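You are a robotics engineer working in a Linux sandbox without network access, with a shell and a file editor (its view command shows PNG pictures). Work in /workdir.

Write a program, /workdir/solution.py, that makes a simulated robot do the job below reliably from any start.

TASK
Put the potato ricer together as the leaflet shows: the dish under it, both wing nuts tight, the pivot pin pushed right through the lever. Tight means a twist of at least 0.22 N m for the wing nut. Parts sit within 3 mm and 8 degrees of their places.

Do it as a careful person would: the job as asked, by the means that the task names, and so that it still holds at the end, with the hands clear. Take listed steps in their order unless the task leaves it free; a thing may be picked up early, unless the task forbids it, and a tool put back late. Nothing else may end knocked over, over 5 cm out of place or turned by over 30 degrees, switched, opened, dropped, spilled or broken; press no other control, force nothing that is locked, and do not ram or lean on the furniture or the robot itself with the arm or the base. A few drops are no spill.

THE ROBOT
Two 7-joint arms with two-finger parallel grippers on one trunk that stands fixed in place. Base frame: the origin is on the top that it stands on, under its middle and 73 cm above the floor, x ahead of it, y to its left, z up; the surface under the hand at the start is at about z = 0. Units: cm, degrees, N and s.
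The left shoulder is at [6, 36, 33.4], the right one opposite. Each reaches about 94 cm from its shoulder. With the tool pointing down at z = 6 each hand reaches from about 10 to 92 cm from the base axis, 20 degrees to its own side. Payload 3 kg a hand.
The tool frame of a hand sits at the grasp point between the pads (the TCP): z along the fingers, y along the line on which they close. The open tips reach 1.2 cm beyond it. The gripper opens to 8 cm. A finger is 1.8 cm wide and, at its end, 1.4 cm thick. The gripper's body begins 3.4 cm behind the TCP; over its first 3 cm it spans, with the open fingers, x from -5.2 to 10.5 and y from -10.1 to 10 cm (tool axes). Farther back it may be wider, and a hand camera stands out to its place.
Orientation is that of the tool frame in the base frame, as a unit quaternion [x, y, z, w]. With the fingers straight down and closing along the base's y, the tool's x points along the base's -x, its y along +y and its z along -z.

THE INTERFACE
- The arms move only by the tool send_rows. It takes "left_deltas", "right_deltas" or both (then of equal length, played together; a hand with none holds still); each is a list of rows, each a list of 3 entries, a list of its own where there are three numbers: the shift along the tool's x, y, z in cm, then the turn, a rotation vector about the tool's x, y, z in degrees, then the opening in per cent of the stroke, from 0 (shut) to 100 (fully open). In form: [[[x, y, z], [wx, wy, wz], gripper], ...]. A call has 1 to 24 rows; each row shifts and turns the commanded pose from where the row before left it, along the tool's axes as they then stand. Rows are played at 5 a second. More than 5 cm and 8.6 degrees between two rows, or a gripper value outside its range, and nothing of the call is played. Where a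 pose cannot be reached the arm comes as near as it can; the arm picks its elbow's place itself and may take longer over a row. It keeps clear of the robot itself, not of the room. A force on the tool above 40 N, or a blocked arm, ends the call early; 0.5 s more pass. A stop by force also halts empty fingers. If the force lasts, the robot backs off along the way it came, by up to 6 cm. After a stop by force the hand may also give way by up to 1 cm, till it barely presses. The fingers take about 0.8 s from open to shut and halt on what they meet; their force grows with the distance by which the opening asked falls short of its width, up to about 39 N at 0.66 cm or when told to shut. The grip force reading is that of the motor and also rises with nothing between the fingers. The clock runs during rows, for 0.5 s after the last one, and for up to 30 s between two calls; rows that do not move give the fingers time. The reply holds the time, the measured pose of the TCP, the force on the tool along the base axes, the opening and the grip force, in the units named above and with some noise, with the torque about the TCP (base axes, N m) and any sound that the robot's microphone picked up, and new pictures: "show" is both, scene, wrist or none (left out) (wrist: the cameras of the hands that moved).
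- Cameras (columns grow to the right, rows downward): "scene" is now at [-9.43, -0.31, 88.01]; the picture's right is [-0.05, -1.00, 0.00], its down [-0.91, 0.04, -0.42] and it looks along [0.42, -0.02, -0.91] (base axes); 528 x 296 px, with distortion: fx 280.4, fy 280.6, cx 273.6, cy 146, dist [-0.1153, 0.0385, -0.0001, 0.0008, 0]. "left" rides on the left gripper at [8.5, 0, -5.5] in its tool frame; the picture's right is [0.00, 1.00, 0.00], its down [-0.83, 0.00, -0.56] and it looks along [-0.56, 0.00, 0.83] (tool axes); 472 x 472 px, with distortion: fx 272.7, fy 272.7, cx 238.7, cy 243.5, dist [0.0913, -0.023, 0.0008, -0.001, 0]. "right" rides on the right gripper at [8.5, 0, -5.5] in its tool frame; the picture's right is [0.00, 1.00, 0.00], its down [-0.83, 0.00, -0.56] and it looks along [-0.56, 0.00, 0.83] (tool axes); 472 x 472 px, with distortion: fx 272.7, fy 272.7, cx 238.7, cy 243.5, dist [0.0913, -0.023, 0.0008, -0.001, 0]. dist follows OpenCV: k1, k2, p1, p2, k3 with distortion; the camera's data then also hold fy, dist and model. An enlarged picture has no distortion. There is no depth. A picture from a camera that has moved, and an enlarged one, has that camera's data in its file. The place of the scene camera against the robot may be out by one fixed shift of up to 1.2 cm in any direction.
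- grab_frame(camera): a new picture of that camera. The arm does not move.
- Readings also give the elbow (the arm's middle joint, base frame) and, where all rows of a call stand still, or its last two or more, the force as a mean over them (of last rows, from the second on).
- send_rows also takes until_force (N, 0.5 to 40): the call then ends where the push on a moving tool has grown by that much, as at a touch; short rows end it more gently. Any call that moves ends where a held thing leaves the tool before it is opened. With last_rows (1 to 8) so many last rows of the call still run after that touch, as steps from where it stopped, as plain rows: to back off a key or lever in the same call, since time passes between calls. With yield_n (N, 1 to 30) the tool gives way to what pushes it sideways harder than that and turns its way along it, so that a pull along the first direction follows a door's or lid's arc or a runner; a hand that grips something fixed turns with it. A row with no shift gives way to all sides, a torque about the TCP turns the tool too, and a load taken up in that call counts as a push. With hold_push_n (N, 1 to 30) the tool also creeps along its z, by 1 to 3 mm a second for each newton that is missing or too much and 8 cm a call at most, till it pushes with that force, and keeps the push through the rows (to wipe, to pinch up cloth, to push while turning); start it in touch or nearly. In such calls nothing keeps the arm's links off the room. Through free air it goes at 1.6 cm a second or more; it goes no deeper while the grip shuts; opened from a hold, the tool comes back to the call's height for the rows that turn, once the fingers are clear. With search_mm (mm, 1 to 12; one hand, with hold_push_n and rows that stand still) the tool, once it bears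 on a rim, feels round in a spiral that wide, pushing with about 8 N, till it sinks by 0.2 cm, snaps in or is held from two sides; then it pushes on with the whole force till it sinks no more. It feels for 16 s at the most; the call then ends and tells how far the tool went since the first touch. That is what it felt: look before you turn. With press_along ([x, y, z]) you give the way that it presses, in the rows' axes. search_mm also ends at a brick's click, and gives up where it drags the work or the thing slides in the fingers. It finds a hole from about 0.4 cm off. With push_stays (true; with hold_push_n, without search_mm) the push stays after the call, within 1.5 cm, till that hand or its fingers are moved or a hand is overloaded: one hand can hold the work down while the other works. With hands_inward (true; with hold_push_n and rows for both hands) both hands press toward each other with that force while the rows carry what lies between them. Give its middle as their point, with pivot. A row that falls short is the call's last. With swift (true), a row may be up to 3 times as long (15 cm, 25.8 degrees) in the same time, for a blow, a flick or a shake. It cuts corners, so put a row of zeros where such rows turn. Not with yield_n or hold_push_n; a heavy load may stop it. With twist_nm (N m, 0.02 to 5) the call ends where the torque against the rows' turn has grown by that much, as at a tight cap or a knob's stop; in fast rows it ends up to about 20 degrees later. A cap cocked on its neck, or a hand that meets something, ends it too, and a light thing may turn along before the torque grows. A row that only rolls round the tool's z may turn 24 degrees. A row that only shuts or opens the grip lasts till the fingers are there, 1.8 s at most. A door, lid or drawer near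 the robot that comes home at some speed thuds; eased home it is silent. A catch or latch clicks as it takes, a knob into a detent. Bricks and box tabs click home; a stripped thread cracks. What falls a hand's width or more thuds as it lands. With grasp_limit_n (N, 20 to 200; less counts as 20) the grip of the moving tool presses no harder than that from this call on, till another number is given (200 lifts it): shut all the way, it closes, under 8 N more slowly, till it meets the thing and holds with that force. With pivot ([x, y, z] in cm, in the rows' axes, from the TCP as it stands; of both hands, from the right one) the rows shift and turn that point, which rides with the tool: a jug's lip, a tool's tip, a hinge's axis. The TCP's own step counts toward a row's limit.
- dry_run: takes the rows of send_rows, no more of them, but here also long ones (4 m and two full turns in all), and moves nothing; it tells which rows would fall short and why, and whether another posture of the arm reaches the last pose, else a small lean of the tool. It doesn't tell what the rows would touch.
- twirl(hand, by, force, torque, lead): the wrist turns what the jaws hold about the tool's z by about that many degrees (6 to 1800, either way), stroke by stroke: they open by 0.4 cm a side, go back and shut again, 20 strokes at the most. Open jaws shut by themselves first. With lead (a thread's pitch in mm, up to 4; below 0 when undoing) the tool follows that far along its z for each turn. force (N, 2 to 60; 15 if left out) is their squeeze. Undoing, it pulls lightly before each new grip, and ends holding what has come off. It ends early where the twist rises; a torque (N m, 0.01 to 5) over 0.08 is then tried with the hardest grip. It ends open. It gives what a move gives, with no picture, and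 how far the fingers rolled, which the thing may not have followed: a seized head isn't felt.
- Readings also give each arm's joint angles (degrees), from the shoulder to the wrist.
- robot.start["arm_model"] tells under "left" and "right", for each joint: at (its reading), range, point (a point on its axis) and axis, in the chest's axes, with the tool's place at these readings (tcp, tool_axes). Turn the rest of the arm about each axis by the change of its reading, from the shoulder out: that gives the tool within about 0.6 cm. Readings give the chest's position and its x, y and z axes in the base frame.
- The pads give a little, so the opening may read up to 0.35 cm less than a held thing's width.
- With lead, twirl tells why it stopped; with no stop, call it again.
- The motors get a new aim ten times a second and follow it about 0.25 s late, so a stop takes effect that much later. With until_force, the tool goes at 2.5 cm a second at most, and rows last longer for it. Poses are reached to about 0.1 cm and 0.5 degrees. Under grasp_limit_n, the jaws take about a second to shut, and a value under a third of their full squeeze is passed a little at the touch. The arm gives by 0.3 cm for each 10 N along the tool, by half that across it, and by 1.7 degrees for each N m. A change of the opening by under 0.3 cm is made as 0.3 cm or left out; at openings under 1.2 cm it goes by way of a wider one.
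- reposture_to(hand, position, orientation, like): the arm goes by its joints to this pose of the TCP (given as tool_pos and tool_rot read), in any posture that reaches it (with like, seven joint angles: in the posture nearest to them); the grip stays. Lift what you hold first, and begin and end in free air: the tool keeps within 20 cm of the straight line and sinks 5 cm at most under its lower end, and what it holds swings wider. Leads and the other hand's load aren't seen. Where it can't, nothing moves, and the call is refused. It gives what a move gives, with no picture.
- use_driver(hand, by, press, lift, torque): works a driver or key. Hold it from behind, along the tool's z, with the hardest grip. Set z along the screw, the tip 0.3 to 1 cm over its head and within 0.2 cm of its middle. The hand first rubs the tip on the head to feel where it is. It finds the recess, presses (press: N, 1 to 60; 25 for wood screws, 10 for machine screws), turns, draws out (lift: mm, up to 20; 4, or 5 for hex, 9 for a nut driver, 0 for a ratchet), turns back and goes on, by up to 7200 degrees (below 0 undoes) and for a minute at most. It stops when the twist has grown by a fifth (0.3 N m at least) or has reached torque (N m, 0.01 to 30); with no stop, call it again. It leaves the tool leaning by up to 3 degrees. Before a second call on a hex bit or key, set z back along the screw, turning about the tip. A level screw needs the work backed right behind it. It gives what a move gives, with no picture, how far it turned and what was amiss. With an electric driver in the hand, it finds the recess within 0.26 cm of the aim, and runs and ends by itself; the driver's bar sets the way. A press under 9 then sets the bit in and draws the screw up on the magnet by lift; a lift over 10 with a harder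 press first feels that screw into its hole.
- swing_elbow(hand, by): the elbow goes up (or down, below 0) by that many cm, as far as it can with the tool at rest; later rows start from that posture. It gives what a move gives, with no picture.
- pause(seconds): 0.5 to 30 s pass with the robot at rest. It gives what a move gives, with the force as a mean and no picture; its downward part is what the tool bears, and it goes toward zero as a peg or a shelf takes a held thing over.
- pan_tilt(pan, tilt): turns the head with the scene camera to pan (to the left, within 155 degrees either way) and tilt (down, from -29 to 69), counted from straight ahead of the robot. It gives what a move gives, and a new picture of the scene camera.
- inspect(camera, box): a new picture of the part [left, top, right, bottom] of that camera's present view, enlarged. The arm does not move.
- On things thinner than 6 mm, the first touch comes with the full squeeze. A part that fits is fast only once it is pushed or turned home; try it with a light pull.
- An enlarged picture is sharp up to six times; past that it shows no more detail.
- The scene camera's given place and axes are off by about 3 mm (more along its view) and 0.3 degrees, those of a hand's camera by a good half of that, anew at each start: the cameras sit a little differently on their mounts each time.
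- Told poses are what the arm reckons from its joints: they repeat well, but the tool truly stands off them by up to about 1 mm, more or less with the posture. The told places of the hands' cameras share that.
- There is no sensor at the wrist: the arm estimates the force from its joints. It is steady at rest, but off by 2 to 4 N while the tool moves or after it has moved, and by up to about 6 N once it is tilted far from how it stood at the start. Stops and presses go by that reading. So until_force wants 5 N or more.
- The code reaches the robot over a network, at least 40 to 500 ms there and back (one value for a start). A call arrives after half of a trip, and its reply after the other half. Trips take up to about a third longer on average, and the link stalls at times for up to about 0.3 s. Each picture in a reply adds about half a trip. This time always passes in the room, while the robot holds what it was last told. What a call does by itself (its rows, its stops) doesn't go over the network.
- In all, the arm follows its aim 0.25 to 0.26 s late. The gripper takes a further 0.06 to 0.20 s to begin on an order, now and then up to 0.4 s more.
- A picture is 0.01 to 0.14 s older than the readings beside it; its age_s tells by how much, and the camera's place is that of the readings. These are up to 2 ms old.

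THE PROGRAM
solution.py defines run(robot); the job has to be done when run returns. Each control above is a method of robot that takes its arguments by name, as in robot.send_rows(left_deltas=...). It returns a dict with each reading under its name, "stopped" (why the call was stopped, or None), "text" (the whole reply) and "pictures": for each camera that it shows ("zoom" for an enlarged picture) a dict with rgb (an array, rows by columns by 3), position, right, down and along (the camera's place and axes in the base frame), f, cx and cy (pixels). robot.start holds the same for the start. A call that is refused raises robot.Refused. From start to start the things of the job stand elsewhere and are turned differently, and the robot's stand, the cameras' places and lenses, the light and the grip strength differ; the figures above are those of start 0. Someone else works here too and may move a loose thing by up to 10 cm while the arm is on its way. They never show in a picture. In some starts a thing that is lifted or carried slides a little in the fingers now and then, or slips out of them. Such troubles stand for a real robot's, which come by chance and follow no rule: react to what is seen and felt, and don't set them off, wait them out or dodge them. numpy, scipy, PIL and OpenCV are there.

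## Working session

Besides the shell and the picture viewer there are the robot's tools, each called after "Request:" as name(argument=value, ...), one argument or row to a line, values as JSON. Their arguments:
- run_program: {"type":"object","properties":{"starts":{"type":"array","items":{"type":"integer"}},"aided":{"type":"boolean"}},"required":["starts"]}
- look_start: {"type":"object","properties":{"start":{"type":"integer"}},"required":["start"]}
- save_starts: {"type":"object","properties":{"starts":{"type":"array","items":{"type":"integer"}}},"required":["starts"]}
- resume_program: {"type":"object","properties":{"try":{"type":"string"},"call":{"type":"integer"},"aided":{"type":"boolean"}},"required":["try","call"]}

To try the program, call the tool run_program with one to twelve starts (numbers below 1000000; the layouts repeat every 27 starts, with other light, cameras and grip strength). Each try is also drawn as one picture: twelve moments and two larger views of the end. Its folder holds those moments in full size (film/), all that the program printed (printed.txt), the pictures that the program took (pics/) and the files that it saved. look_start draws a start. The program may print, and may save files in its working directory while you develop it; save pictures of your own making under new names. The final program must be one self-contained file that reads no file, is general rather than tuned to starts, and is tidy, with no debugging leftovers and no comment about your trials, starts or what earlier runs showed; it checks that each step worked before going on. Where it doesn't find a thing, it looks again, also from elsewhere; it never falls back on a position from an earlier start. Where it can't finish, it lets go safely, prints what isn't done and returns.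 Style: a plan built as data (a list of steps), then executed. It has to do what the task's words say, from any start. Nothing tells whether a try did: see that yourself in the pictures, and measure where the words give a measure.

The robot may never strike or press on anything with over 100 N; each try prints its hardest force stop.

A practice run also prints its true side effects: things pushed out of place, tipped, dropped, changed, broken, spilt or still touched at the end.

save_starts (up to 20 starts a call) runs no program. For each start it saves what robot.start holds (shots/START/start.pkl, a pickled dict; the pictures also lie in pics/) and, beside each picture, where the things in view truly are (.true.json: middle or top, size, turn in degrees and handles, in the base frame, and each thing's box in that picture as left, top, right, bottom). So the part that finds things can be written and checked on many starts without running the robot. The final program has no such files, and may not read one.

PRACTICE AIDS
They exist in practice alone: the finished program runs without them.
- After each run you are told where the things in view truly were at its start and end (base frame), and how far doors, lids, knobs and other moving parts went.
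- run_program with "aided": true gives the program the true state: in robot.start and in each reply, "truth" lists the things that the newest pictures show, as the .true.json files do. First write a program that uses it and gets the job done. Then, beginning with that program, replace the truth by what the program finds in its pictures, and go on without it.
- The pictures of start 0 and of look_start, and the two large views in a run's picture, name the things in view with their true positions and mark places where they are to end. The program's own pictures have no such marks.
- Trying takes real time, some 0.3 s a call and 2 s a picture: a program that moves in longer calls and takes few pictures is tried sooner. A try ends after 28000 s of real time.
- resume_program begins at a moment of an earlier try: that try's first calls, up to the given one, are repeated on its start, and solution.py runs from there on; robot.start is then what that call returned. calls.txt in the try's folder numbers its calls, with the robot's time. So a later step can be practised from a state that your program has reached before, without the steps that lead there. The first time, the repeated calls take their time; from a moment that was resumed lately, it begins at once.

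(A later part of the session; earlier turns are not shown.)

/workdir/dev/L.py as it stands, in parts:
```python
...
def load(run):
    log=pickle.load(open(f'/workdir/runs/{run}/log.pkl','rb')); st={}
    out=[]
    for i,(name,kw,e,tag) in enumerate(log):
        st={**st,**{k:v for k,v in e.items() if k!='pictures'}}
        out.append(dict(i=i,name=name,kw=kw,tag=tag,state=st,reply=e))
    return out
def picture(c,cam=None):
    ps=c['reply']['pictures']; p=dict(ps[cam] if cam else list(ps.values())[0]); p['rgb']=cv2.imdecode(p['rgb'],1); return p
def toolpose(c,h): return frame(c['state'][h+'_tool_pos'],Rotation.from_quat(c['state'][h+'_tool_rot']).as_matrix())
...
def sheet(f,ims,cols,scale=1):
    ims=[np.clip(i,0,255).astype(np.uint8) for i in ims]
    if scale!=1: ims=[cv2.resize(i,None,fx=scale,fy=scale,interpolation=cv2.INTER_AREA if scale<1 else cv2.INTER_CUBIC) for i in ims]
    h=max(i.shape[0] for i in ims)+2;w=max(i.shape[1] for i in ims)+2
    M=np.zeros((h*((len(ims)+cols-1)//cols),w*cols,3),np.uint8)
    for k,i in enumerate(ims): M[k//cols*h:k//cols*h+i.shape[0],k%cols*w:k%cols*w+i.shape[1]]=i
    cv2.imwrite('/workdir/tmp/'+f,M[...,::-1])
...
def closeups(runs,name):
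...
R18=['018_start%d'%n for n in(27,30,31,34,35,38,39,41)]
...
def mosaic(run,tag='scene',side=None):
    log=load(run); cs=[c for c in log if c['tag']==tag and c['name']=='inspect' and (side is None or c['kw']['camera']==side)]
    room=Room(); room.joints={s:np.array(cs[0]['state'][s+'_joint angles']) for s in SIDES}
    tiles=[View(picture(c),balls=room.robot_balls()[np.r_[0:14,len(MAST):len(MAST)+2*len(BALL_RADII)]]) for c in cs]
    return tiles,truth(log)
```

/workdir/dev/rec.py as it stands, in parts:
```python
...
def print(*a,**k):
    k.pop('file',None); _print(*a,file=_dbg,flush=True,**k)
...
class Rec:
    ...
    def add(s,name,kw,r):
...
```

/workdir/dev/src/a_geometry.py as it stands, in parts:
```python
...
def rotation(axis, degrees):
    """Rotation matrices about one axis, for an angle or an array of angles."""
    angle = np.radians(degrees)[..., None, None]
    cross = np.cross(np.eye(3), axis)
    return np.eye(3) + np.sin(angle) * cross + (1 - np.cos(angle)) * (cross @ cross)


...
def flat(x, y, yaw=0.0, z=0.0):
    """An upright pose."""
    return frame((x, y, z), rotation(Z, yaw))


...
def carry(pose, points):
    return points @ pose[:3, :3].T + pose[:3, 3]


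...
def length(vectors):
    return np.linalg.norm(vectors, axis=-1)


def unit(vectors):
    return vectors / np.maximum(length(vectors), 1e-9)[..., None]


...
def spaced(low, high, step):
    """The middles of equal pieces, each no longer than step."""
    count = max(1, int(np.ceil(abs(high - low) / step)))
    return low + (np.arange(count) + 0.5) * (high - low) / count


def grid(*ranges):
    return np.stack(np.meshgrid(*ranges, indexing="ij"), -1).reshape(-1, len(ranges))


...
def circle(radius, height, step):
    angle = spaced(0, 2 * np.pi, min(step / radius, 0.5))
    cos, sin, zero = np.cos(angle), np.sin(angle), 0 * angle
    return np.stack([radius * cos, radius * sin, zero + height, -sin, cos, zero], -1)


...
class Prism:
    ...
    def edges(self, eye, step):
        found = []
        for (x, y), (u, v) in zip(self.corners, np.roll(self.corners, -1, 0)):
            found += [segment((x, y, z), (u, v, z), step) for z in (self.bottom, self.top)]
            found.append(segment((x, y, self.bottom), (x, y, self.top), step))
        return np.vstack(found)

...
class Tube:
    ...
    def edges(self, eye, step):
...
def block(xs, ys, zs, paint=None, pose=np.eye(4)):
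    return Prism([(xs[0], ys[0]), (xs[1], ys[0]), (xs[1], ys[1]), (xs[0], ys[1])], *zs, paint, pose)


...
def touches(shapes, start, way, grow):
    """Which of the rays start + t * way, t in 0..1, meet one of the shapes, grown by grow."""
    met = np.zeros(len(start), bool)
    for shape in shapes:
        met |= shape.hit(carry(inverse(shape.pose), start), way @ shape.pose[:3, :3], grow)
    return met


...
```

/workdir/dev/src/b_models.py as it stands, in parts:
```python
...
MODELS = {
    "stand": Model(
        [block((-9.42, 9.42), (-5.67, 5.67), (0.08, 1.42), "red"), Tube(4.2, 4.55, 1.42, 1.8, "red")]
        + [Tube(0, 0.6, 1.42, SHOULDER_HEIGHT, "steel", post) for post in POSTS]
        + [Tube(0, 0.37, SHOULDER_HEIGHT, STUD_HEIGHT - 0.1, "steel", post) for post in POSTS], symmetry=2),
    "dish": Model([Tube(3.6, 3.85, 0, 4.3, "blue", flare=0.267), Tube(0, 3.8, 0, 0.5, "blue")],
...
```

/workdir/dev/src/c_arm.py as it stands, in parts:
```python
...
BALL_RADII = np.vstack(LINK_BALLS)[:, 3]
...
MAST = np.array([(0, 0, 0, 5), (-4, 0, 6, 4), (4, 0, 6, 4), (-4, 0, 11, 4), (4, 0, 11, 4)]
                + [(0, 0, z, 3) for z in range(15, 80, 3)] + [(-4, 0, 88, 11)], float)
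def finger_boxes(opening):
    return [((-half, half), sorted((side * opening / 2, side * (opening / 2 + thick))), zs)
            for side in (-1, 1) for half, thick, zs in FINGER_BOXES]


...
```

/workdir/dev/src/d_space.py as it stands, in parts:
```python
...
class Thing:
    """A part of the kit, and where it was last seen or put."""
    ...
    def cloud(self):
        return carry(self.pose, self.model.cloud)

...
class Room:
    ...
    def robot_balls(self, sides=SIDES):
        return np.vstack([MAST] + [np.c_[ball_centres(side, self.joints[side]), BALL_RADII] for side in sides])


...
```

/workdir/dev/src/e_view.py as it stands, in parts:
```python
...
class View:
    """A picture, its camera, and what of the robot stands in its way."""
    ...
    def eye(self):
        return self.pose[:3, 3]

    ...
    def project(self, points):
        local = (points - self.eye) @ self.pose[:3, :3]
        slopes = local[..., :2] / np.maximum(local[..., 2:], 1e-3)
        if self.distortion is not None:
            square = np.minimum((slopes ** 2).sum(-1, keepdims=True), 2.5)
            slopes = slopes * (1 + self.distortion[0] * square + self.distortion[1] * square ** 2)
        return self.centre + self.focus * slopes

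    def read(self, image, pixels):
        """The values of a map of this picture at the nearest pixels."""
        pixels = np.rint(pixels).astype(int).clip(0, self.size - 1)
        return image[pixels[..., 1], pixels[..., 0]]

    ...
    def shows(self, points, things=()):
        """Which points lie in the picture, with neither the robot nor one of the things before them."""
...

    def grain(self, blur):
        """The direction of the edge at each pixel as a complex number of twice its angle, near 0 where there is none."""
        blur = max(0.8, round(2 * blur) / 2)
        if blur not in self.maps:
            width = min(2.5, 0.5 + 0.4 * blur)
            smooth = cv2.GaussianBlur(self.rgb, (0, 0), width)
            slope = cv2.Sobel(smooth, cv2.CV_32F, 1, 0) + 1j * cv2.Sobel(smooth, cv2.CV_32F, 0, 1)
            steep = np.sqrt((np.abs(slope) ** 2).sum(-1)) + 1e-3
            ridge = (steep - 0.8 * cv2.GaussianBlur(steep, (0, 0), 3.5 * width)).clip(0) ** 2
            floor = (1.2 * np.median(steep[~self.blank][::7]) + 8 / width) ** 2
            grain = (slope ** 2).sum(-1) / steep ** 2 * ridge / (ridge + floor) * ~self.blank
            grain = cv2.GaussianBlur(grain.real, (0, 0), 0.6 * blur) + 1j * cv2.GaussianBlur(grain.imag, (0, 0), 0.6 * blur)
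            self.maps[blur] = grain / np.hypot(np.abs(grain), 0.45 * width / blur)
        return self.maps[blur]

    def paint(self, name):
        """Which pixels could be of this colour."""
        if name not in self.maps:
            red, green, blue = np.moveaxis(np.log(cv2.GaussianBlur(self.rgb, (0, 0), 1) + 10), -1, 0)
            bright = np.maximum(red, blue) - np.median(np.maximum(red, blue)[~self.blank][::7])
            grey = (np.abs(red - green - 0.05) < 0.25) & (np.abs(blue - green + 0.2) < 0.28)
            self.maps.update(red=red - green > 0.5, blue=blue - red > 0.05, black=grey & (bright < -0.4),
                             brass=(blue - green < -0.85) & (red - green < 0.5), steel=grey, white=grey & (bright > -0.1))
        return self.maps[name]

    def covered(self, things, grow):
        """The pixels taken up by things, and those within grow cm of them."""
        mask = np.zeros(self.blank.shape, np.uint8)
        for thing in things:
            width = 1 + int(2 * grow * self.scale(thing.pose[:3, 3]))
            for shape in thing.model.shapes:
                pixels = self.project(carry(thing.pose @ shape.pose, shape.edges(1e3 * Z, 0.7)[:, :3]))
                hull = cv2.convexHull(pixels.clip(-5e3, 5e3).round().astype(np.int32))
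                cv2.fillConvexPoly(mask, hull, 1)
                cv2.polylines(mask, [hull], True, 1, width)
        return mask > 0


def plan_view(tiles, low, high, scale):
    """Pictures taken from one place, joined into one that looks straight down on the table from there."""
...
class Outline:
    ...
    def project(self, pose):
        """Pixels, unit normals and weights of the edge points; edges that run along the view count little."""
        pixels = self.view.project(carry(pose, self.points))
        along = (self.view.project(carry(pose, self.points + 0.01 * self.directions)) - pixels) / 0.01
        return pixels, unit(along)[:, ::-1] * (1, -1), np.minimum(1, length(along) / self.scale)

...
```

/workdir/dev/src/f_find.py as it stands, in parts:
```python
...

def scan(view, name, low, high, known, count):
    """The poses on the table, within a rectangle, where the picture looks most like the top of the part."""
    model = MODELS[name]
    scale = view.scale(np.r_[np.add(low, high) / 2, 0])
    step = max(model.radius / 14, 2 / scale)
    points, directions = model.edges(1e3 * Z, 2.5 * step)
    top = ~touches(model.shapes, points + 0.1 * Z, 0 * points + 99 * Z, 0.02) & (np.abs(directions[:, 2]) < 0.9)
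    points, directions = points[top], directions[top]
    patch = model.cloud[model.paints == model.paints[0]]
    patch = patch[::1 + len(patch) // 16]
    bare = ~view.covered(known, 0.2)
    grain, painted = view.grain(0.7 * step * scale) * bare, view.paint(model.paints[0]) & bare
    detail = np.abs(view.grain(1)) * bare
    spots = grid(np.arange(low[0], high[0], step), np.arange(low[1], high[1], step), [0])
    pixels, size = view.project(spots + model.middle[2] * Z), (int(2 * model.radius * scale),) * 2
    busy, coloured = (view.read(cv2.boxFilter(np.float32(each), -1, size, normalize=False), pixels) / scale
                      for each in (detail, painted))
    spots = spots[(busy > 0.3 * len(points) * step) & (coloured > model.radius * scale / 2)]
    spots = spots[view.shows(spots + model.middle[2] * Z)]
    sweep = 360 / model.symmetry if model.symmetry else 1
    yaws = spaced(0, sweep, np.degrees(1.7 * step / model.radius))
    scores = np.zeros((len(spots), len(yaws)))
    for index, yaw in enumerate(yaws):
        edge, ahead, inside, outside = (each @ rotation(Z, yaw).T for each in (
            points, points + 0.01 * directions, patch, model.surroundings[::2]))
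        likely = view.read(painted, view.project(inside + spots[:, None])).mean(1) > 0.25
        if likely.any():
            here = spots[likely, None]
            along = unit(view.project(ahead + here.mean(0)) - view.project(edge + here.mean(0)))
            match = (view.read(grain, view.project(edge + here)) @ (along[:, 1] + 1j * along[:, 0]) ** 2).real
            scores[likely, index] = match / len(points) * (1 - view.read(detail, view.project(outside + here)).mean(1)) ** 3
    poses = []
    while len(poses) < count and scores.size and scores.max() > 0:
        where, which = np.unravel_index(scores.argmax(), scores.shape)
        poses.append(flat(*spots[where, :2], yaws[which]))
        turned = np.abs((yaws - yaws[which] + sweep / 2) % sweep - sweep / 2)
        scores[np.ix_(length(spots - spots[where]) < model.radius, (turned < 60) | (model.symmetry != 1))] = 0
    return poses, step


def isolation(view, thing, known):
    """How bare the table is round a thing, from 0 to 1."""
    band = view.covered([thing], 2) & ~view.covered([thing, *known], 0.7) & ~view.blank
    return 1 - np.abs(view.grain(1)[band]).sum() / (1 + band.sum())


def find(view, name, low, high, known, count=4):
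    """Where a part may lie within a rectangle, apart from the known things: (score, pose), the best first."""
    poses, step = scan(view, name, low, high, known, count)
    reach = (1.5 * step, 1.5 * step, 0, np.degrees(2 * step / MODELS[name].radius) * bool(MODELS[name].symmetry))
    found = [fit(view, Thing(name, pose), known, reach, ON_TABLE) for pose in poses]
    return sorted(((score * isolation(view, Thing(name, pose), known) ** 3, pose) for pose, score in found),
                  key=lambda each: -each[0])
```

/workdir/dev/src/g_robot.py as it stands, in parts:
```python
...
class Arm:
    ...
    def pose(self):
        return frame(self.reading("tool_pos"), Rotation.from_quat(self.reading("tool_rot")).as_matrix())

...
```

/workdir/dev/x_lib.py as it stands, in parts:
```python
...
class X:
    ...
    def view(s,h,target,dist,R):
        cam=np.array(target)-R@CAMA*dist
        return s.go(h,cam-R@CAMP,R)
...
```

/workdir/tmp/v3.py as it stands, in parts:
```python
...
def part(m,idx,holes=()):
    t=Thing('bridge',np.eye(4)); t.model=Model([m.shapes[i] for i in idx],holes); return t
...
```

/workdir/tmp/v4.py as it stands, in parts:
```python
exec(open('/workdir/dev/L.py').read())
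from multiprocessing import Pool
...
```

View /workdir/tmp/m1.png

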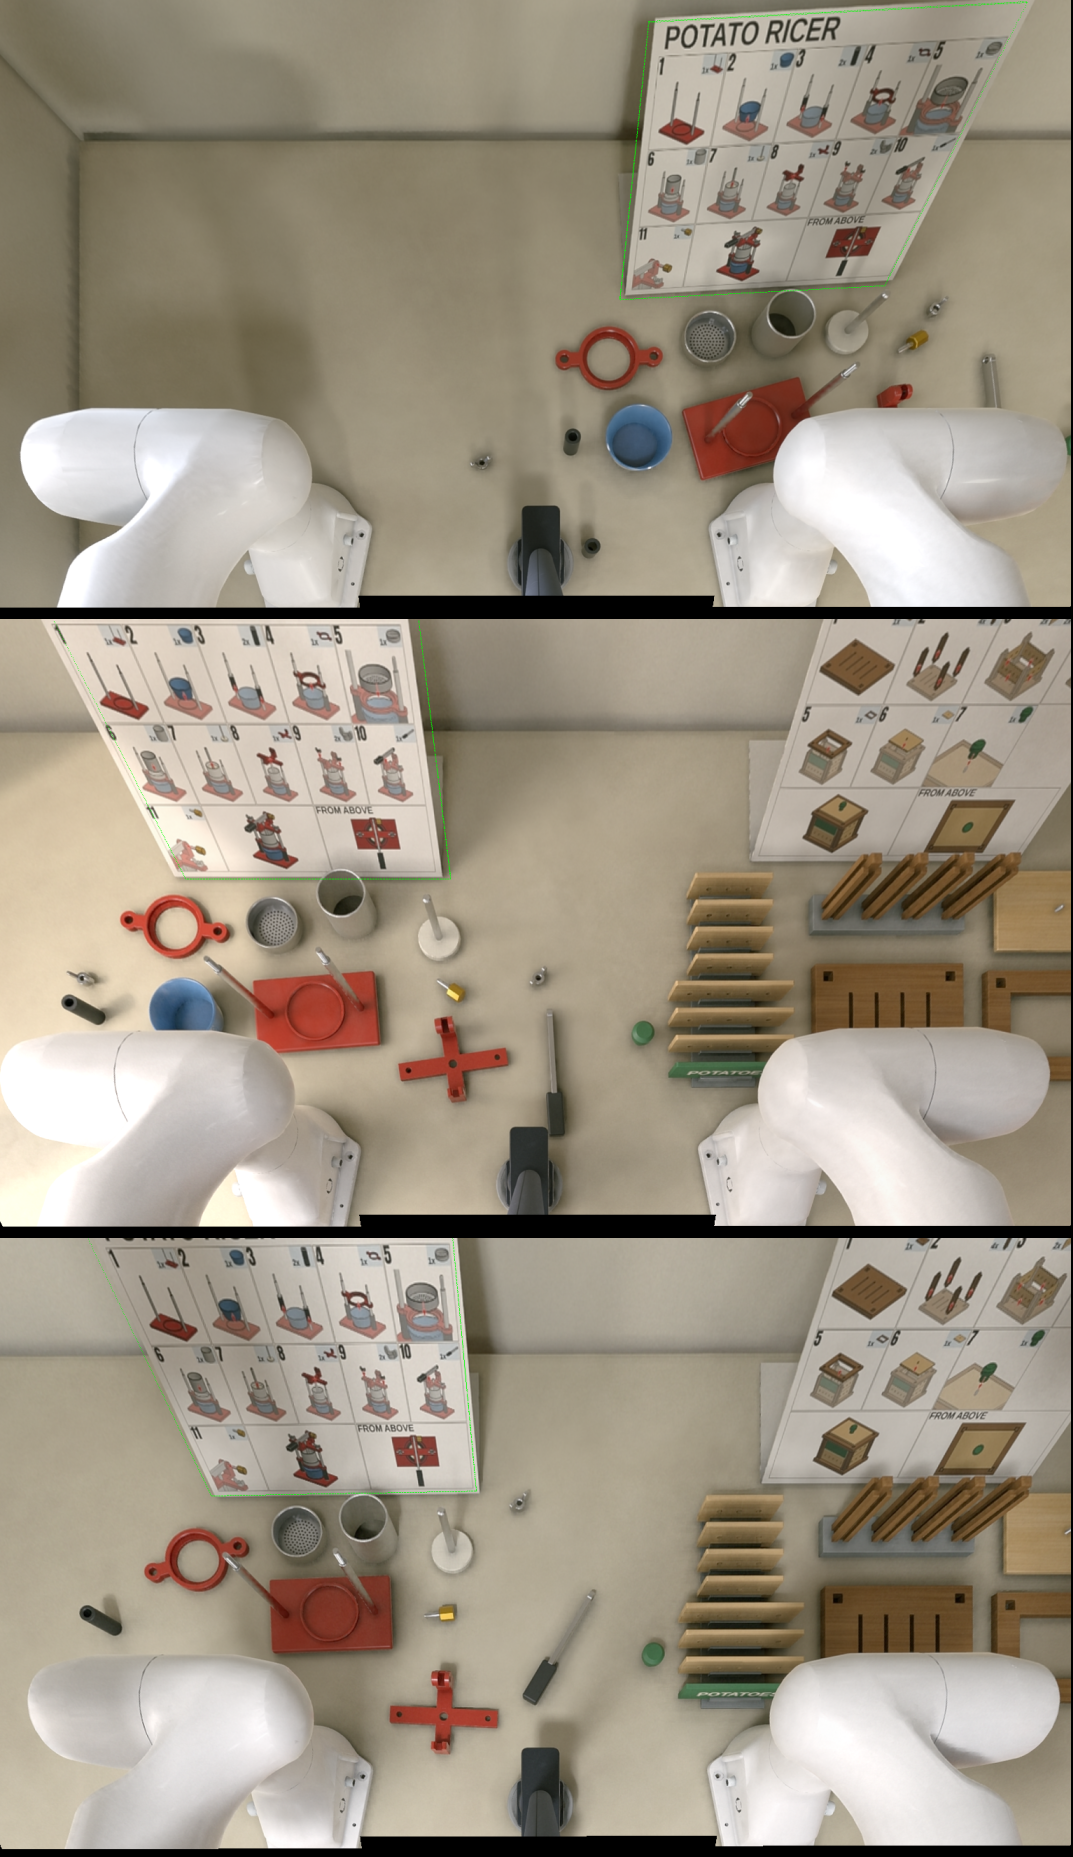

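```bash
cd /workdir; python3 - <<'E'
import re
s=open('dev/src/f_find.py').read()
a=s.index('def scan'); b=s.index('def isolation')
s=s[:a]+'''def scan(view, name, low, high, known, count):
    """The poses on the table, within a rectangle, where the picture looks most like the top of the part."""
    model = MODELS[name]
    scale = view.scale(np.r_[np.add(low, high) / 2, 0])
    step = max(model.radius / 14, 2 / scale)
    points, directions = model.edges(1e3 * Z, 2.5 * step)
    top = ~touches(model.shapes, points + 0.1 * Z, 0 * points + 99 * Z, 0.02) & (np.abs(directions[:, 2]) < 0.9)
    points, directions = points[top], directions[top]
    patch = model.cloud[model.paints == model.paints[0]]
    patch = patch[::1 + len(patch) // 16]
    bare = view.open() & ~view.covered(known, 0.2)
    grain, painted = view.grain(0.7 * step * scale) * bare, view.paint(model.paints[0]) & bare
    detail = np.abs(view.grain(1)) * bare
    spots = grid(np.arange(low[0], high[0], step), np.arange(low[1], high[1], step), [0])
    pixels, size = view.project(spots + model.middle[2] * Z), (int(2 * model.radius * scale),) * 2
    busy, coloured = (view.read(cv2.boxFilter(np.float32(each), -1, size, normalize=False), pixels) / scale
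                      for each in (detail, painted))
    spots = spots[(busy > 0.3 * len(points) * step) & (coloured > model.radius * scale / 2)]
    sweep = 360 / model.symmetry if model.symmetry else 1
    yaws = spaced(0, sweep, np.degrees(1.7 * step / model.radius))
    scores = np.zeros((len(spots), len(yaws)))
    for index, yaw in enumerate(yaws):
        edge, ahead, inside, outside = (each @ rotation(Z, yaw).T for each in (
            points, points + 0.01 * directions, patch, model.surroundings[::2]))
        likely = view.read(painted, view.project(inside + spots[:, None])).mean(1) > 0.25
        here = spots[likely, None]
        pixels = view.project(edge + here)
        along = unit(view.project(ahead + here) - pixels)
        match = (view.read(grain, pixels) * (along[..., 1] + 1j * along[..., 0]) ** 2).real.mean(1)
        around = 1 - view.read(detail, view.project(outside + here)).mean(1)
        scores[likely, index] = match / (0.4 + 0.6 * view.read(bare, pixels).mean(1)) * around ** (6 / model.radius)
    poses = []
    while len(poses) < count and scores.size and scores.max() > 0:
        where, which = np.unravel_index(scores.argmax(), scores.shape)
        poses.append(flat(*spots[where, :2], yaws[which]))
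        turned = np.abs((yaws - yaws[which] + sweep / 2) % sweep - sweep / 2)
        scores[np.ix_(length(spots - spots[where]) < model.radius, (turned < 60) | (model.symmetry != 1))] = 0
    return poses, step


'''+s[b:]
s=s.replace("isolation(view, Thing(name, pose), known) ** 3, pose) for pose, score in found),\n                  key","isolation(view, Thing(name, pose), known) ** min(3, 12 / MODELS[name].radius), pose)\n                   for pose, score in found), key")
s=s.replace("& ~view.blank\n    return 1","& view.open()\n    return 1")
open('dev/src/f_find.py','w').write(s)
s=open('dev/src/e_view.py').read()
s=s.replace('''    def grain(self''','''    def open(self):
        """The pixels through which the table is not hidden by the robot."""
        if "open" not in self.maps:
            pixels = grid(*(np.arange(0, size, 4) + 1.5 for size in self.size[::-1]))[:, ::-1]
            seen = self.shows(self.on_table(pixels)).reshape(len(range(0, self.size[1], 4)), -1)
            self.maps["open"] = seen.repeat(4, 0).repeat(4, 1)[:self.size[1], :self.size[0]]
        return self.maps["open"]

    def on_table(self, pixels):
        rays = np.c_[(pixels - self.centre) / self.focus, np.ones(len(pixels))] @ self.pose[:3, :3].T
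        return self.eye + rays * (self.eye[2] / np.maximum(-rays[:, 2:], 1e-3))

    def grain(self''')
open('dev/src/e_view.py','w').write(s)
s=open('dev/L.py').read()
s=s.replace("tiles=[View(picture(c),balls=room.robot_balls()[np.r_[0:14,len(MAST):len(MAST)+2*len(BALL_RADII)]]) for c in cs]","B=room.robot_balls()[np.r_[0:14,len(MAST):len(MAST)+2*len(BALL_RADII)]]\n    e=View(picture(cs[0])).eye; B=B[length(B[:,:3]-e)>B[:,3]+14]\n    hand=[] if side is None else [block(*b,pose=toolpose(cs[0],side)) for b in finger_boxes(8)]\n    tiles=[View(picture(c),balls=B,hand=hand) for c in cs]")
open('dev/L.py','w').write(s)
E
time python3 tmp/v4.py 3
```

```text
scene None
leaflet  3.6s 0.67h /0.43@17,16 | 0.74 /0.48@44,-21 | 0.79h /0.59@52,-55 | 0.80h /0.42@33,32 | 0.84h /0.32@59,40 | 0.77h /0.59@52,-57 | 0.77h /0.60@52,-56 | 0.80h /0.31@48,17
stand    1.4s 0.57 /0.10@23,14 | 0.58h /0.08@32,-12 | 0.51 /0.08@40,55 | 0.56 /0.10@27,-31 | 0.51h /0.08@35,56 | 0.46 /0.07@38,53 | 0.50 /0.06@35,56 | 0.53 /0.10@40,57
dish     0.3s 0.50 /0.01@24,-1 | 0.39 /0.02@26,-17 | 0.48h /0.05@28,58 | 0.45 /0.04@23,6 |  / |  / |  / |  /
bridge   1.1s 0.59 /0.44@42,-31 | MISSh /0.04@37,-13 | 0.63 /0.56@19,13 | 0.56h /0.49@25,-37 | 0.64 /0.56@18,10 | 0.60 /0.52@14,14 | 0.59 /0.51@17,12 | 0.64 /0.57@16,11
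cradle   0.7s 0.73 /0.04@33,16 | 0.64 /0.05@26,-7 | 0.65 /0.04@46,49 | 0.72 /0.06@47,13 | 0.64 /0.05@29,62 | 0.67 /0.05@46,49 | 0.66 /0.05@44,61 | 0.63 /0.04@48,53
lever    1.8s  /0.21@48,32 | MISSh /0.23@34,73 | 0.43h /0.22@40,-57 | 0.50 /0.17@35,-57 | 0.64 /0.30@32,-34 | MISS /0.39@60,9 | MISS /0.33@61,10 | 0.53 /0.32@33,-34
pin      0.3s 0.26 / | 0.24 /0.18@36,-61 | 0.22 / | 0.24 / | 0.23 / | 0.17 / | 0.22 /0.02@44,11 | 0.22 /
plunger  2.0s 0.43 /0.11@3,8 | 0.46 /0.08@4,-7 | 0.45 /0.10@20,80 | 0.47 /0.11@20,9 | 0.43 /0.08@28,62 | 0.44 /0.12@26,62 | 0.46 /0.10@20,-78 | 0.41 /0.13@22,58
barrel   2.6s 0.48 /0.29@32,1 | 0.56 /0.33@34,-26 | 0.41 /0.34@36,14 | 0.33 /0.36@37,-9 | 0.43 /0.35@38,39 | 0.42 /0.39@40,35 | 0.46 /0.38@38,39 | 0.36 /0.27@29,12
sieve    1.8s 0.40 /0.22@54,-15 | 0.45 /0.24@36,-48 | 0.40 /0.28@38,14 | 0.40 /0.28@44,-24 | 0.44 /0.27@38,17 | 0.52 /0.22@39,13 | 0.50 /0.22@35,15 | 0.41 /0.26@31,12
spacer   0.4s 0.45 0.56 /0.07@-0,79 | 0.35 0.56 /0.06@15,8 | 0.55 /0.13@2,3 | 0.47 0.52 /0.08@12,-2 |  /0.12@14,8 | 0.57 /0.20@27,66 | 0.43 /0.14@31,-1 | 0.52 /0.12@11,8
nut      18.4s 0.25 /0.14@24,10 | 0.19 MISS /0.12@2,-5 | 0.31 0.30 /0.11@-2,5 | 0.29 0.32 /0.14@-1,-5 | 0.27 0.31 /0.21@15,8 | 0.13 /0.14@-2,-6 | 0.17 /0.17@31,-2 | 0.19 /0.17@13,7
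lookout left
stand    0.8s  / | 0.58h /0.10@27,47 |  / | 0.57h /0.13@36,56 | 0.64h /0.10@29,47 | 0.56h /0.15@37,56 | 0.54h /0.08@18,39
dish     0.1s  / | 0.53 /0.03@30,48 |  / | 0.54 /0.00@17,58 | 0.45 /0.16@20,48 | 0.51 /0.15@20,54 | 0.40 /0.06@19,50
bridge   0.5s  / |  /0.09@41,62 |  / |  /0.14@41,56 |  /0.08@37,60 |  /0.12@42,55 |  /0.11@40,64
cradle   0.3s  / | 0.78h /0.07@44,67 |  / | 0.74 /0.07@44,59 | 0.79h /0.06@40,63 | 0.75 /0.10@43,51 | 0.68h /0.12@38,71
lever    0.6s  /0.14@11,73 |  /0.30@32,42 |  / |  /0.23@23,61 |  /0.43@24,43 |  /0.23@33,41 |  /0.37@17,59
pin      0.0s  / |  / |  / |  / |  / |  / |  /
plunger  0.5s  /0.06@19,33 |  /0.16@28,65 |  /0.12@36,70 |  /0.17@33,64 |  /0.10@17,64 |  /0.10@34,64 |  /0.16@26,63
barrel   0.6s  /0.21@37,68 |  /0.35@39,54 |  /0.23@37,68 |  /0.37@35,55 |  /0.41@38,53 |  /0.32@40,42 |  /0.29@41,42
sieve    0.5s  /0.20@9,42 | 0.29h /0.16@29,49 |  /0.31@37,70 | 0.33h /0.13@20,68 |  /0.52@38,54 | 0.40h /0.31@37,71 |  /0.14@24,46
spacer   0.1s  /0.02@3,72 | 0.61 0.60 /0.17@38,39 |  /0.33@34,68 | 0.64 0.64 /0.15@37,50 | 0.60 0.60 /0.20@36,76 | 0.07 0.46 /0.29@34,69 | 0.15 0.65 /0.26@34,71
nut      4.4s  /0.27@35,69 | 0.28h /0.25@40,68 |  /0.17@34,70 | 0.33 /0.16@34,53 | 0.31 /0.17@35,78 | 0.27 /0.15@34,54 | 0.28 /0.24@35,77
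lookout right
stand    0.4s  / | 0.49h /0.03@18,-49 |  / |  /0.06@30,-31 |  / |  / |  / |  /
dish     0.0s  / |  / |  / |  / |  / |  / |  / |  /
bridge   0.3s  / | 0.58 /0.49@21,-55 |  / | 0.59 /0.37@25,-36 |  / |  / |  / |  /
cradle   0.0s  / |  / |  / |  / |  / |  / |  / |  /
lever    0.7s  /0.04@5,-44 | 0.45 /0.24@30,-41 |  /0.14@35,-57 | 0.51h /0.32@35,-57 |  /0.35@35,-67 |  /0.24@34,-73 |  /0.21@27,-29 |  /0.22@20,-85
pin      0.1s  / | 0.27 / |  / | 0.46h / |  / |  / |  / |  /
plunger  0.5s  /0.11@6,-69 | 0.57 /0.08@39,-58 |  /0.11@27,-79 |  /0.08@21,-35 |  /0.11@23,-78 |  /0.09@27,-78 |  /0.12@10,-43 |  /0.10@27,-78
barrel   0.6s  /0.12@19,-85 | 0.52h /0.36@37,-48 |  /0.21@37,-77 |  /0.19@37,-78 |  /0.13@33,-35 |  /0.11@12,-43 |  /0.11@34,-34 |  /0.16@43,-64
sieve    0.4s  /0.31@38,-70 |  /0.34@37,-48 |  /0.16@37,-80 |  /0.19@12,-41 |  /0.15@9,-43 |  /0.16@10,-43 |  /0.18@10,-42 |  /0.13@10,-43
spacer   0.1s  /0.02@0,-45 |  /0.12@29,-41 |  /0.06@34,-46 |  /0.25@38,-45 |  /0.09@40,-66 |  /0.07@40,-60 |  /0.08@42,-65 |  /0.07@19,-38
nut      4.9s  /0.17@3,-83 | 0.17 /0.17@28,-35 |  /0.22@34,-83 |  /0.17@26,-35 |  /0.13@29,-35 |  /0.15@8,-46 |  /0.22@4,-46 |  /0.12@40,-67
real	3m32.058s
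user	5m58.644s
sys	0m43.320s
```

```bash
cd /workdir; cat > tmp/v5.py <<'E'
exec(open('/workdir/dev/L.py').read())
from collections import defaultdict
D=defaultdict(list)
def add(kind,v,t,T):
    L=np.log(cv2.GaussianBlur(v.rgb,(0,0),1)+10)
    P=t.cloud(); seen=v.shows(P,list(T)+[t])
    ring=carry(t.pose,t.model.surroundings); ring=ring[v.shows(ring,list(T)+[t])]
    if len(ring)<5: return
    tab=np.median(v.read(L,v.project(ring)),0)
    D[kind,'table'].append(np.r_[tab[1],tab[0]-tab[1],tab[2]-tab[1]])
    for p in set(t.model.paints):
        m=seen&(t.model.paints==p)
        if m.sum()<4: continue
        c=v.read(L,v.project(P[m]))-tab
        D[kind,t.name+' '+p].append(np.median(np.c_[c[:,1],c[:,0]-c[:,1],c[:,2]-c[:,1]],axis=0))
for run in R18:
    tiles,T=mosaic(run); v=plan_view(tiles,(-8,-85),(90,85),9)
    for t in T:
        if t.name=='leaflet': continue
        t=Thing(t.name,t.pose); O=[o for o in T if length(o.pose[:2,3]-t.pose[:2,3])>.01]
        t.pose,s=fit(v,t,O,(1.5,1.5,0,0),ON_TABLE)
        if s>.1: add('scene',v,t,O)
for n in 'stand dish bridge cradle lever pin plunger barrel sieve spacer nut'.split():
    for v,t,O in closeups(R18,n):
        t.pose,s=fit(v,t,O,(.6,.6,0,0),ON_TABLE); add('wrist',v,t,O)
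for k in sorted(D,key=lambda k:k[::-1]):
    a=np.array(D[k]); print(*k,len(a),' '.join('%s[%.2f %.2f %.2f]'%(n,*np.percentile(a[:,i],[0,50,100])) for i,n in enumerate(('G','r-g','b-g'))))
E
python3 tmp/v5.py
```

```text
scene barrel steel 8 G[-0.15 -0.03 0.10] r-g[-0.02 -0.01 -0.00] b-g[0.01 0.02 0.04]
wrist barrel steel 14 G[0.06 0.12 0.33] r-g[-0.03 -0.02 0.00] b-g[0.02 0.06 0.08]
scene bridge red 8 G[-1.04 -0.98 -0.63] r-g[0.54 0.75 0.83] b-g[-0.14 -0.11 -0.06]
wrist bridge red 14 G[-1.10 -0.99 -0.75] r-g[0.48 0.73 0.89] b-g[-0.14 -0.10 -0.01]
scene cradle red 8 G[-1.07 -1.02 -0.96] r-g[0.86 0.87 0.91] b-g[-0.14 -0.11 -0.10]
wrist cradle red 16 G[-1.13 -1.05 -0.99] r-g[0.68 0.92 1.04] b-g[-0.15 -0.12 -0.06]
scene dish blue 5 G[-0.70 -0.48 0.21] r-g[-0.36 -0.31 -0.13] b-g[0.27 0.39 0.40]
wrist dish blue 6 G[-0.45 -0.42 -0.39] r-g[-0.34 -0.31 -0.22] b-g[0.30 0.36 0.38]
scene lever black 7 G[-1.04 -0.97 -0.90] r-g[-0.09 -0.06 -0.04] b-g[-0.05 -0.01 0.00]
wrist lever black 16 G[-0.97 -0.87 -0.63] r-g[-0.09 -0.08 -0.06] b-g[-0.02 0.02 0.04]
scene lever steel 8 G[-0.35 -0.22 -0.13] r-g[-0.01 -0.01 0.00] b-g[-0.04 0.00 0.02]
wrist lever steel 16 G[-0.30 -0.22 -0.06] r-g[-0.02 -0.01 0.01] b-g[-0.02 0.00 0.05]
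scene nut steel 13 G[-0.42 -0.32 -0.15] r-g[-0.02 -0.02 -0.01] b-g[0.00 0.03 0.05]
wrist nut steel 30 G[-0.43 -0.29 -0.07] r-g[-0.02 -0.01 0.00] b-g[-0.02 0.01 0.06]
scene pin brass 8 G[-0.43 -0.33 -0.23] r-g[0.13 0.16 0.16] b-g[-0.74 -0.60 -0.49]
wrist pin brass 16 G[-0.58 -0.39 -0.29] r-g[0.16 0.20 0.23] b-g[-1.12 -0.81 -0.55]
scene pin steel 8 G[-0.24 -0.19 -0.01] r-g[-0.02 -0.01 0.00] b-g[-0.01 0.03 0.06]
wrist pin steel 16 G[-0.27 -0.17 -0.04] r-g[-0.01 -0.00 0.01] b-g[-0.05 0.03 0.06]
scene plunger steel 8 G[-0.17 -0.15 -0.07] r-g[-0.02 -0.02 -0.01] b-g[0.02 0.04 0.05]
wrist plunger steel 16 G[-0.17 -0.12 -0.04] r-g[-0.03 -0.02 -0.01] b-g[0.03 0.04 0.06]
scene plunger white 8 G[0.12 0.15 0.21] r-g[-0.03 -0.02 -0.02] b-g[0.04 0.06 0.08]
wrist plunger white 16 G[0.07 0.16 0.21] r-g[-0.03 -0.02 -0.01] b-g[0.03 0.06 0.07]
scene sieve steel 8 G[-0.30 -0.23 -0.14] r-g[-0.05 -0.04 -0.03] b-g[0.06 0.09 0.10]
wrist sieve steel 16 G[-0.41 -0.23 0.05] r-g[-0.07 -0.05 -0.04] b-g[0.04 0.08 0.12]
scene spacer black 10 G[-1.07 -0.87 -0.61] r-g[-0.06 -0.04 -0.02] b-g[-0.06 -0.04 -0.01]
wrist spacer black 18 G[-1.02 -0.93 -0.78] r-g[-0.07 -0.04 -0.02] b-g[-0.11 -0.05 0.00]
scene stand red 8 G[-1.06 -0.94 -0.74] r-g[0.77 0.90 0.96] b-g[-0.14 -0.10 -0.04]
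wrist stand red 11 G[-1.07 -1.00 -0.77] r-g[0.80 0.90 0.96] b-g[-0.13 -0.11 -0.03]
scene stand steel 8 G[-0.61 -0.35 -0.14] r-g[0.08 0.19 0.33] b-g[-0.05 -0.01 0.04]
wrist stand steel 11 G[-0.67 -0.53 -0.29] r-g[0.19 0.28 0.41] b-g[-0.06 -0.04 0.03]
scene table 92 G[4.46 4.94 5.33] r-g[0.06 0.10 0.13] b-g[-0.29 -0.20 -0.14]
wrist table 173 G[4.34 5.01 5.41] r-g[0.04 0.08 0.22] b-g[-0.39 -0.19 -0.10]
```

```bash
cd /workdir; python3 - <<'E'
s=open('dev/src/e_view.py').read()
a=s.index('    def paint'); b=s.index('    def covered')
s=s[:a]+'''    def paint(self, name):
        """Which pixels could be of this colour."""
        if name not in self.maps:
            red, green, blue = np.moveaxis(np.log(cv2.GaussianBlur(self.rgb, (0, 0), 1) + 10), -1, 0)
            shrink = 1 / self.scale(self.on_table(self.size[None] / 2)[0])
            coarse = cv2.resize(self.rgb.max(-1).clip(0, 255).astype(np.uint8), None, fx=shrink, fy=shrink)
            bright = np.maximum(red, blue) - np.log(cv2.resize(cv2.medianBlur(coarse, 13), tuple(self.size)) + 10.0)
            grey = (np.abs(red - green - 0.05) < 0.25) & (np.abs(blue - green + 0.2) < 0.28)
            self.maps.update(red=red - green > 0.5, blue=blue - red > 0.05, black=grey & (bright < -0.55),
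                             brass=(blue - green < -0.7) & (red - green < 0.5), steel=grey, white=grey & (bright > -0.1))
        return self.maps[name]

'''+s[b:]
open('dev/src/e_view.py','w').write(s)
s=open('dev/src/f_find.py').read()
s=s.replace('''    spots = spots[(busy > 0.3 * len(points) * step) & (coloured > model.radius * scale / 2)]
''','''    spots = spots[(busy > 0.3 * len(points) * step) & (coloured > model.radius * scale / 2)]
    ring = view.project(circle(model.radius + 1, 0, model.radius / 6)[:, :3] + spots[:, None])
    spots = spots[np.argsort(view.read(detail, ring).mean(1))[:5000]]
''')
open('dev/src/f_find.py','w').write(s)
E
time python3 tmp/v4.py 3 | cut -c1-230 | egrep -v '^(leaflet|stand|dish|cradle|plunger|barrel|sieve|bridge)'
cat > tmp/f1.py <<'E'
exec(open('/workdir/dev/L.py').read())
ims=[]
for run in ['021_start34','021_start39']:
    log=load(run)
    for c in log:
        if c['tag']=='fingers' and c['name']=='inspect':
            h=c['kw']['camera']; print(run,c['i'],c['kw'],c['state'][h+'_gripper_width']); ims.append(picture(c)['rgb'])
sheet('f1.png',ims,4,.6)
E
python3 tmp/f1.py; cat dev/d3.py | head -20
```

```text
scene None
lever    1.1s  /0.10@48,32 | MISSh /0.14@59,-14 | 0.43h /0.35@24,65 | 0.50 /0.14@24,9 | 0.64 /0.11@23,-27 | 0.36 /0.14@24,-33 | 0.55 /0.26@22,52 | 0.53 /0.13@32,-7
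pin      0.5s 0.30 / | 0.25 /0.18@36,-61 | 0.30 /0.05@48,-59 | 0.24 / | 0.27 /0.07@48,-51 | 0.24 / | 0.22 /0.11@25,-71 | 0.27 /0.07@48,-52
spacer   0.3s 0.45 0.56 /0.05@4,14 | 0.35 0.56 /0.09@5,-8 | 0.55 /0.15@44,32 | 0.47 0.52 /0.07@20,9 |  /0.06@55,-45 | 0.57 /0.20@27,66 | 0.43 /0.12@24,56 | 0.52 /0.07@29,54
nut      1.6s MISS /0.09@21,19 | MISS MISS /0.14@3,4 | MISS MISS /0.15@20,5 | MISS MISS /0.27@22,39 | MISS MISS /0.11@23,75 | MISS /0.17@42,51 | MISS /0.14@25,63 | MISS /0.12@44,55
lookout left
lever    0.5s  / |  /0.24@29,61 |  / |  /0.17@23,61 |  /0.18@31,62 |  /0.15@35,78 |  /0.33@17,59
pin      0.0s  / |  / |  / |  / |  / |  / |  /
spacer   0.1s  / | 0.61 0.60 /0.10@28,65 |  /0.33@34,68 | 0.64 0.64 /0.06@20,63 | 0.60 0.60 /0.13@34,70 | 0.40 0.46 /0.29@34,69 | 0.47 0.65 /0.09@34,68
nut      1.0s  /0.11@35,68 | MISSh /0.25@40,68 |  /0.09@34,71 | MISS /0.14@37,63 | MISS /0.15@40,47 | MISS /0.14@35,54 | MISS /0.16@36,78
lookout right
lever    0.5s  / | 0.45 /0.19@10,-73 |  /0.09@20,-83 | 0.51h /0.10@19,-77 |  /0.15@34,-56 |  /0.10@33,-82 |  /0.04@26,-40 |  /0.07@27,-28
pin      0.2s  / | 0.27 / |  / | 0.46h / |  / |  / |  /0.08@16,-33 |  /
spacer   0.1s  / |  / |  /0.03@18,-39 |  /0.05@20,-74 |  /0.04@33,-46 |  /0.05@33,-45 |  /0.03@32,-46 |  /0.03@21,-77
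nut      1.2s  /0.37@39,-68 | MISS /0.29@40,-68 |  /0.22@34,-83 |  /0.23@38,-45 |  /0.05@38,-84 |  /0.13@3,-46 |  /0.22@4,-46 |  /0.11@3,-45
021_start34 7 {'camera': 'left', 'box': [82, 158, 396, 472]} 4.0
021_start34 9 {'camera': 'left', 'box': [122, 239, 355, 472]} 1.99
021_start34 20 {'camera': 'left', 'box': [82, 158, 396, 472]} 4.0
021_start34 25 {'camera': 'right', 'box': [82, 158, 396, 472]} 4.0
021_start34 27 {'camera': 'right', 'box': [122, 239, 355, 472]} 1.99
021_start34 38 {'camera': 'right', 'box': [82, 158, 396, 472]} 3.98
021_start39 7 {'camera': 'left', 'box': [82, 158, 396, 472]} 4.0
021_start39 9 {'camera': 'left', 'box': [122, 239, 355, 472]} 2.02
021_start39 20 {'camera': 'left', 'box': [82, 158, 396, 472]} 4.0
021_start39 25 {'camera': 'right', 'box': [82, 158, 396, 472]} 4.0
021_start39 27 {'camera': 'right', 'box': [122, 239, 355, 472]} 2.02
021_start39 38 {'camera': 'right', 'box': [82, 158, 396, 472]} 4.0
def work(rec):
    room=Room(); body=Body(rec,room); arms={s:Arm(body,s) for s in SIDES}
    for s,a in arms.items():
        out=(a.pose[:3,3]-SHOULDER*MIRROR[s])*(1,1,0)
        up=shift(z=40-a.pose[2,3])@a.pose
        a.move(up,frame(unit(out)*min(0,45-length(out)))@up)
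    for s in sorted(SIDES,key=lambda s:abs(arms[s].pose[1,3])): arms[s].swing(REST)
    body.call('pan_tilt',pan=0,tilt=64); sync(rec,room)
    for s,a in arms.items():
        for w in (4,2):
            a.grip(w); rec.tag='fingers'; a.look(carry(a.pose,grid([-1.5,1.5],[-w/2-2,w/2+2],[-1.5,1.5])))
        best=None; sp=Space(room,s)
        for t in room.things:
            if t.name not in('cradle','bridge','sieve'): continue
            for yaw in range(0,360,30):
                Ts=[flat(*t.pose[:2,3],yaw+d,11)@DOWN for d in (-90,-45,0,45,90)]; f=sp.follow(Ts,4,a.joints)
                if f and (best is None or f[0]<best[0]): best=(f[0],f[1][0],Ts,t)
        if best:
            a.grip(8); a.swing(best[1]); pts=best[3].cloud()
            for T in best[2][::2]:
real	1m34.879s
user	2m53.686s
sys	0m10.115s
```

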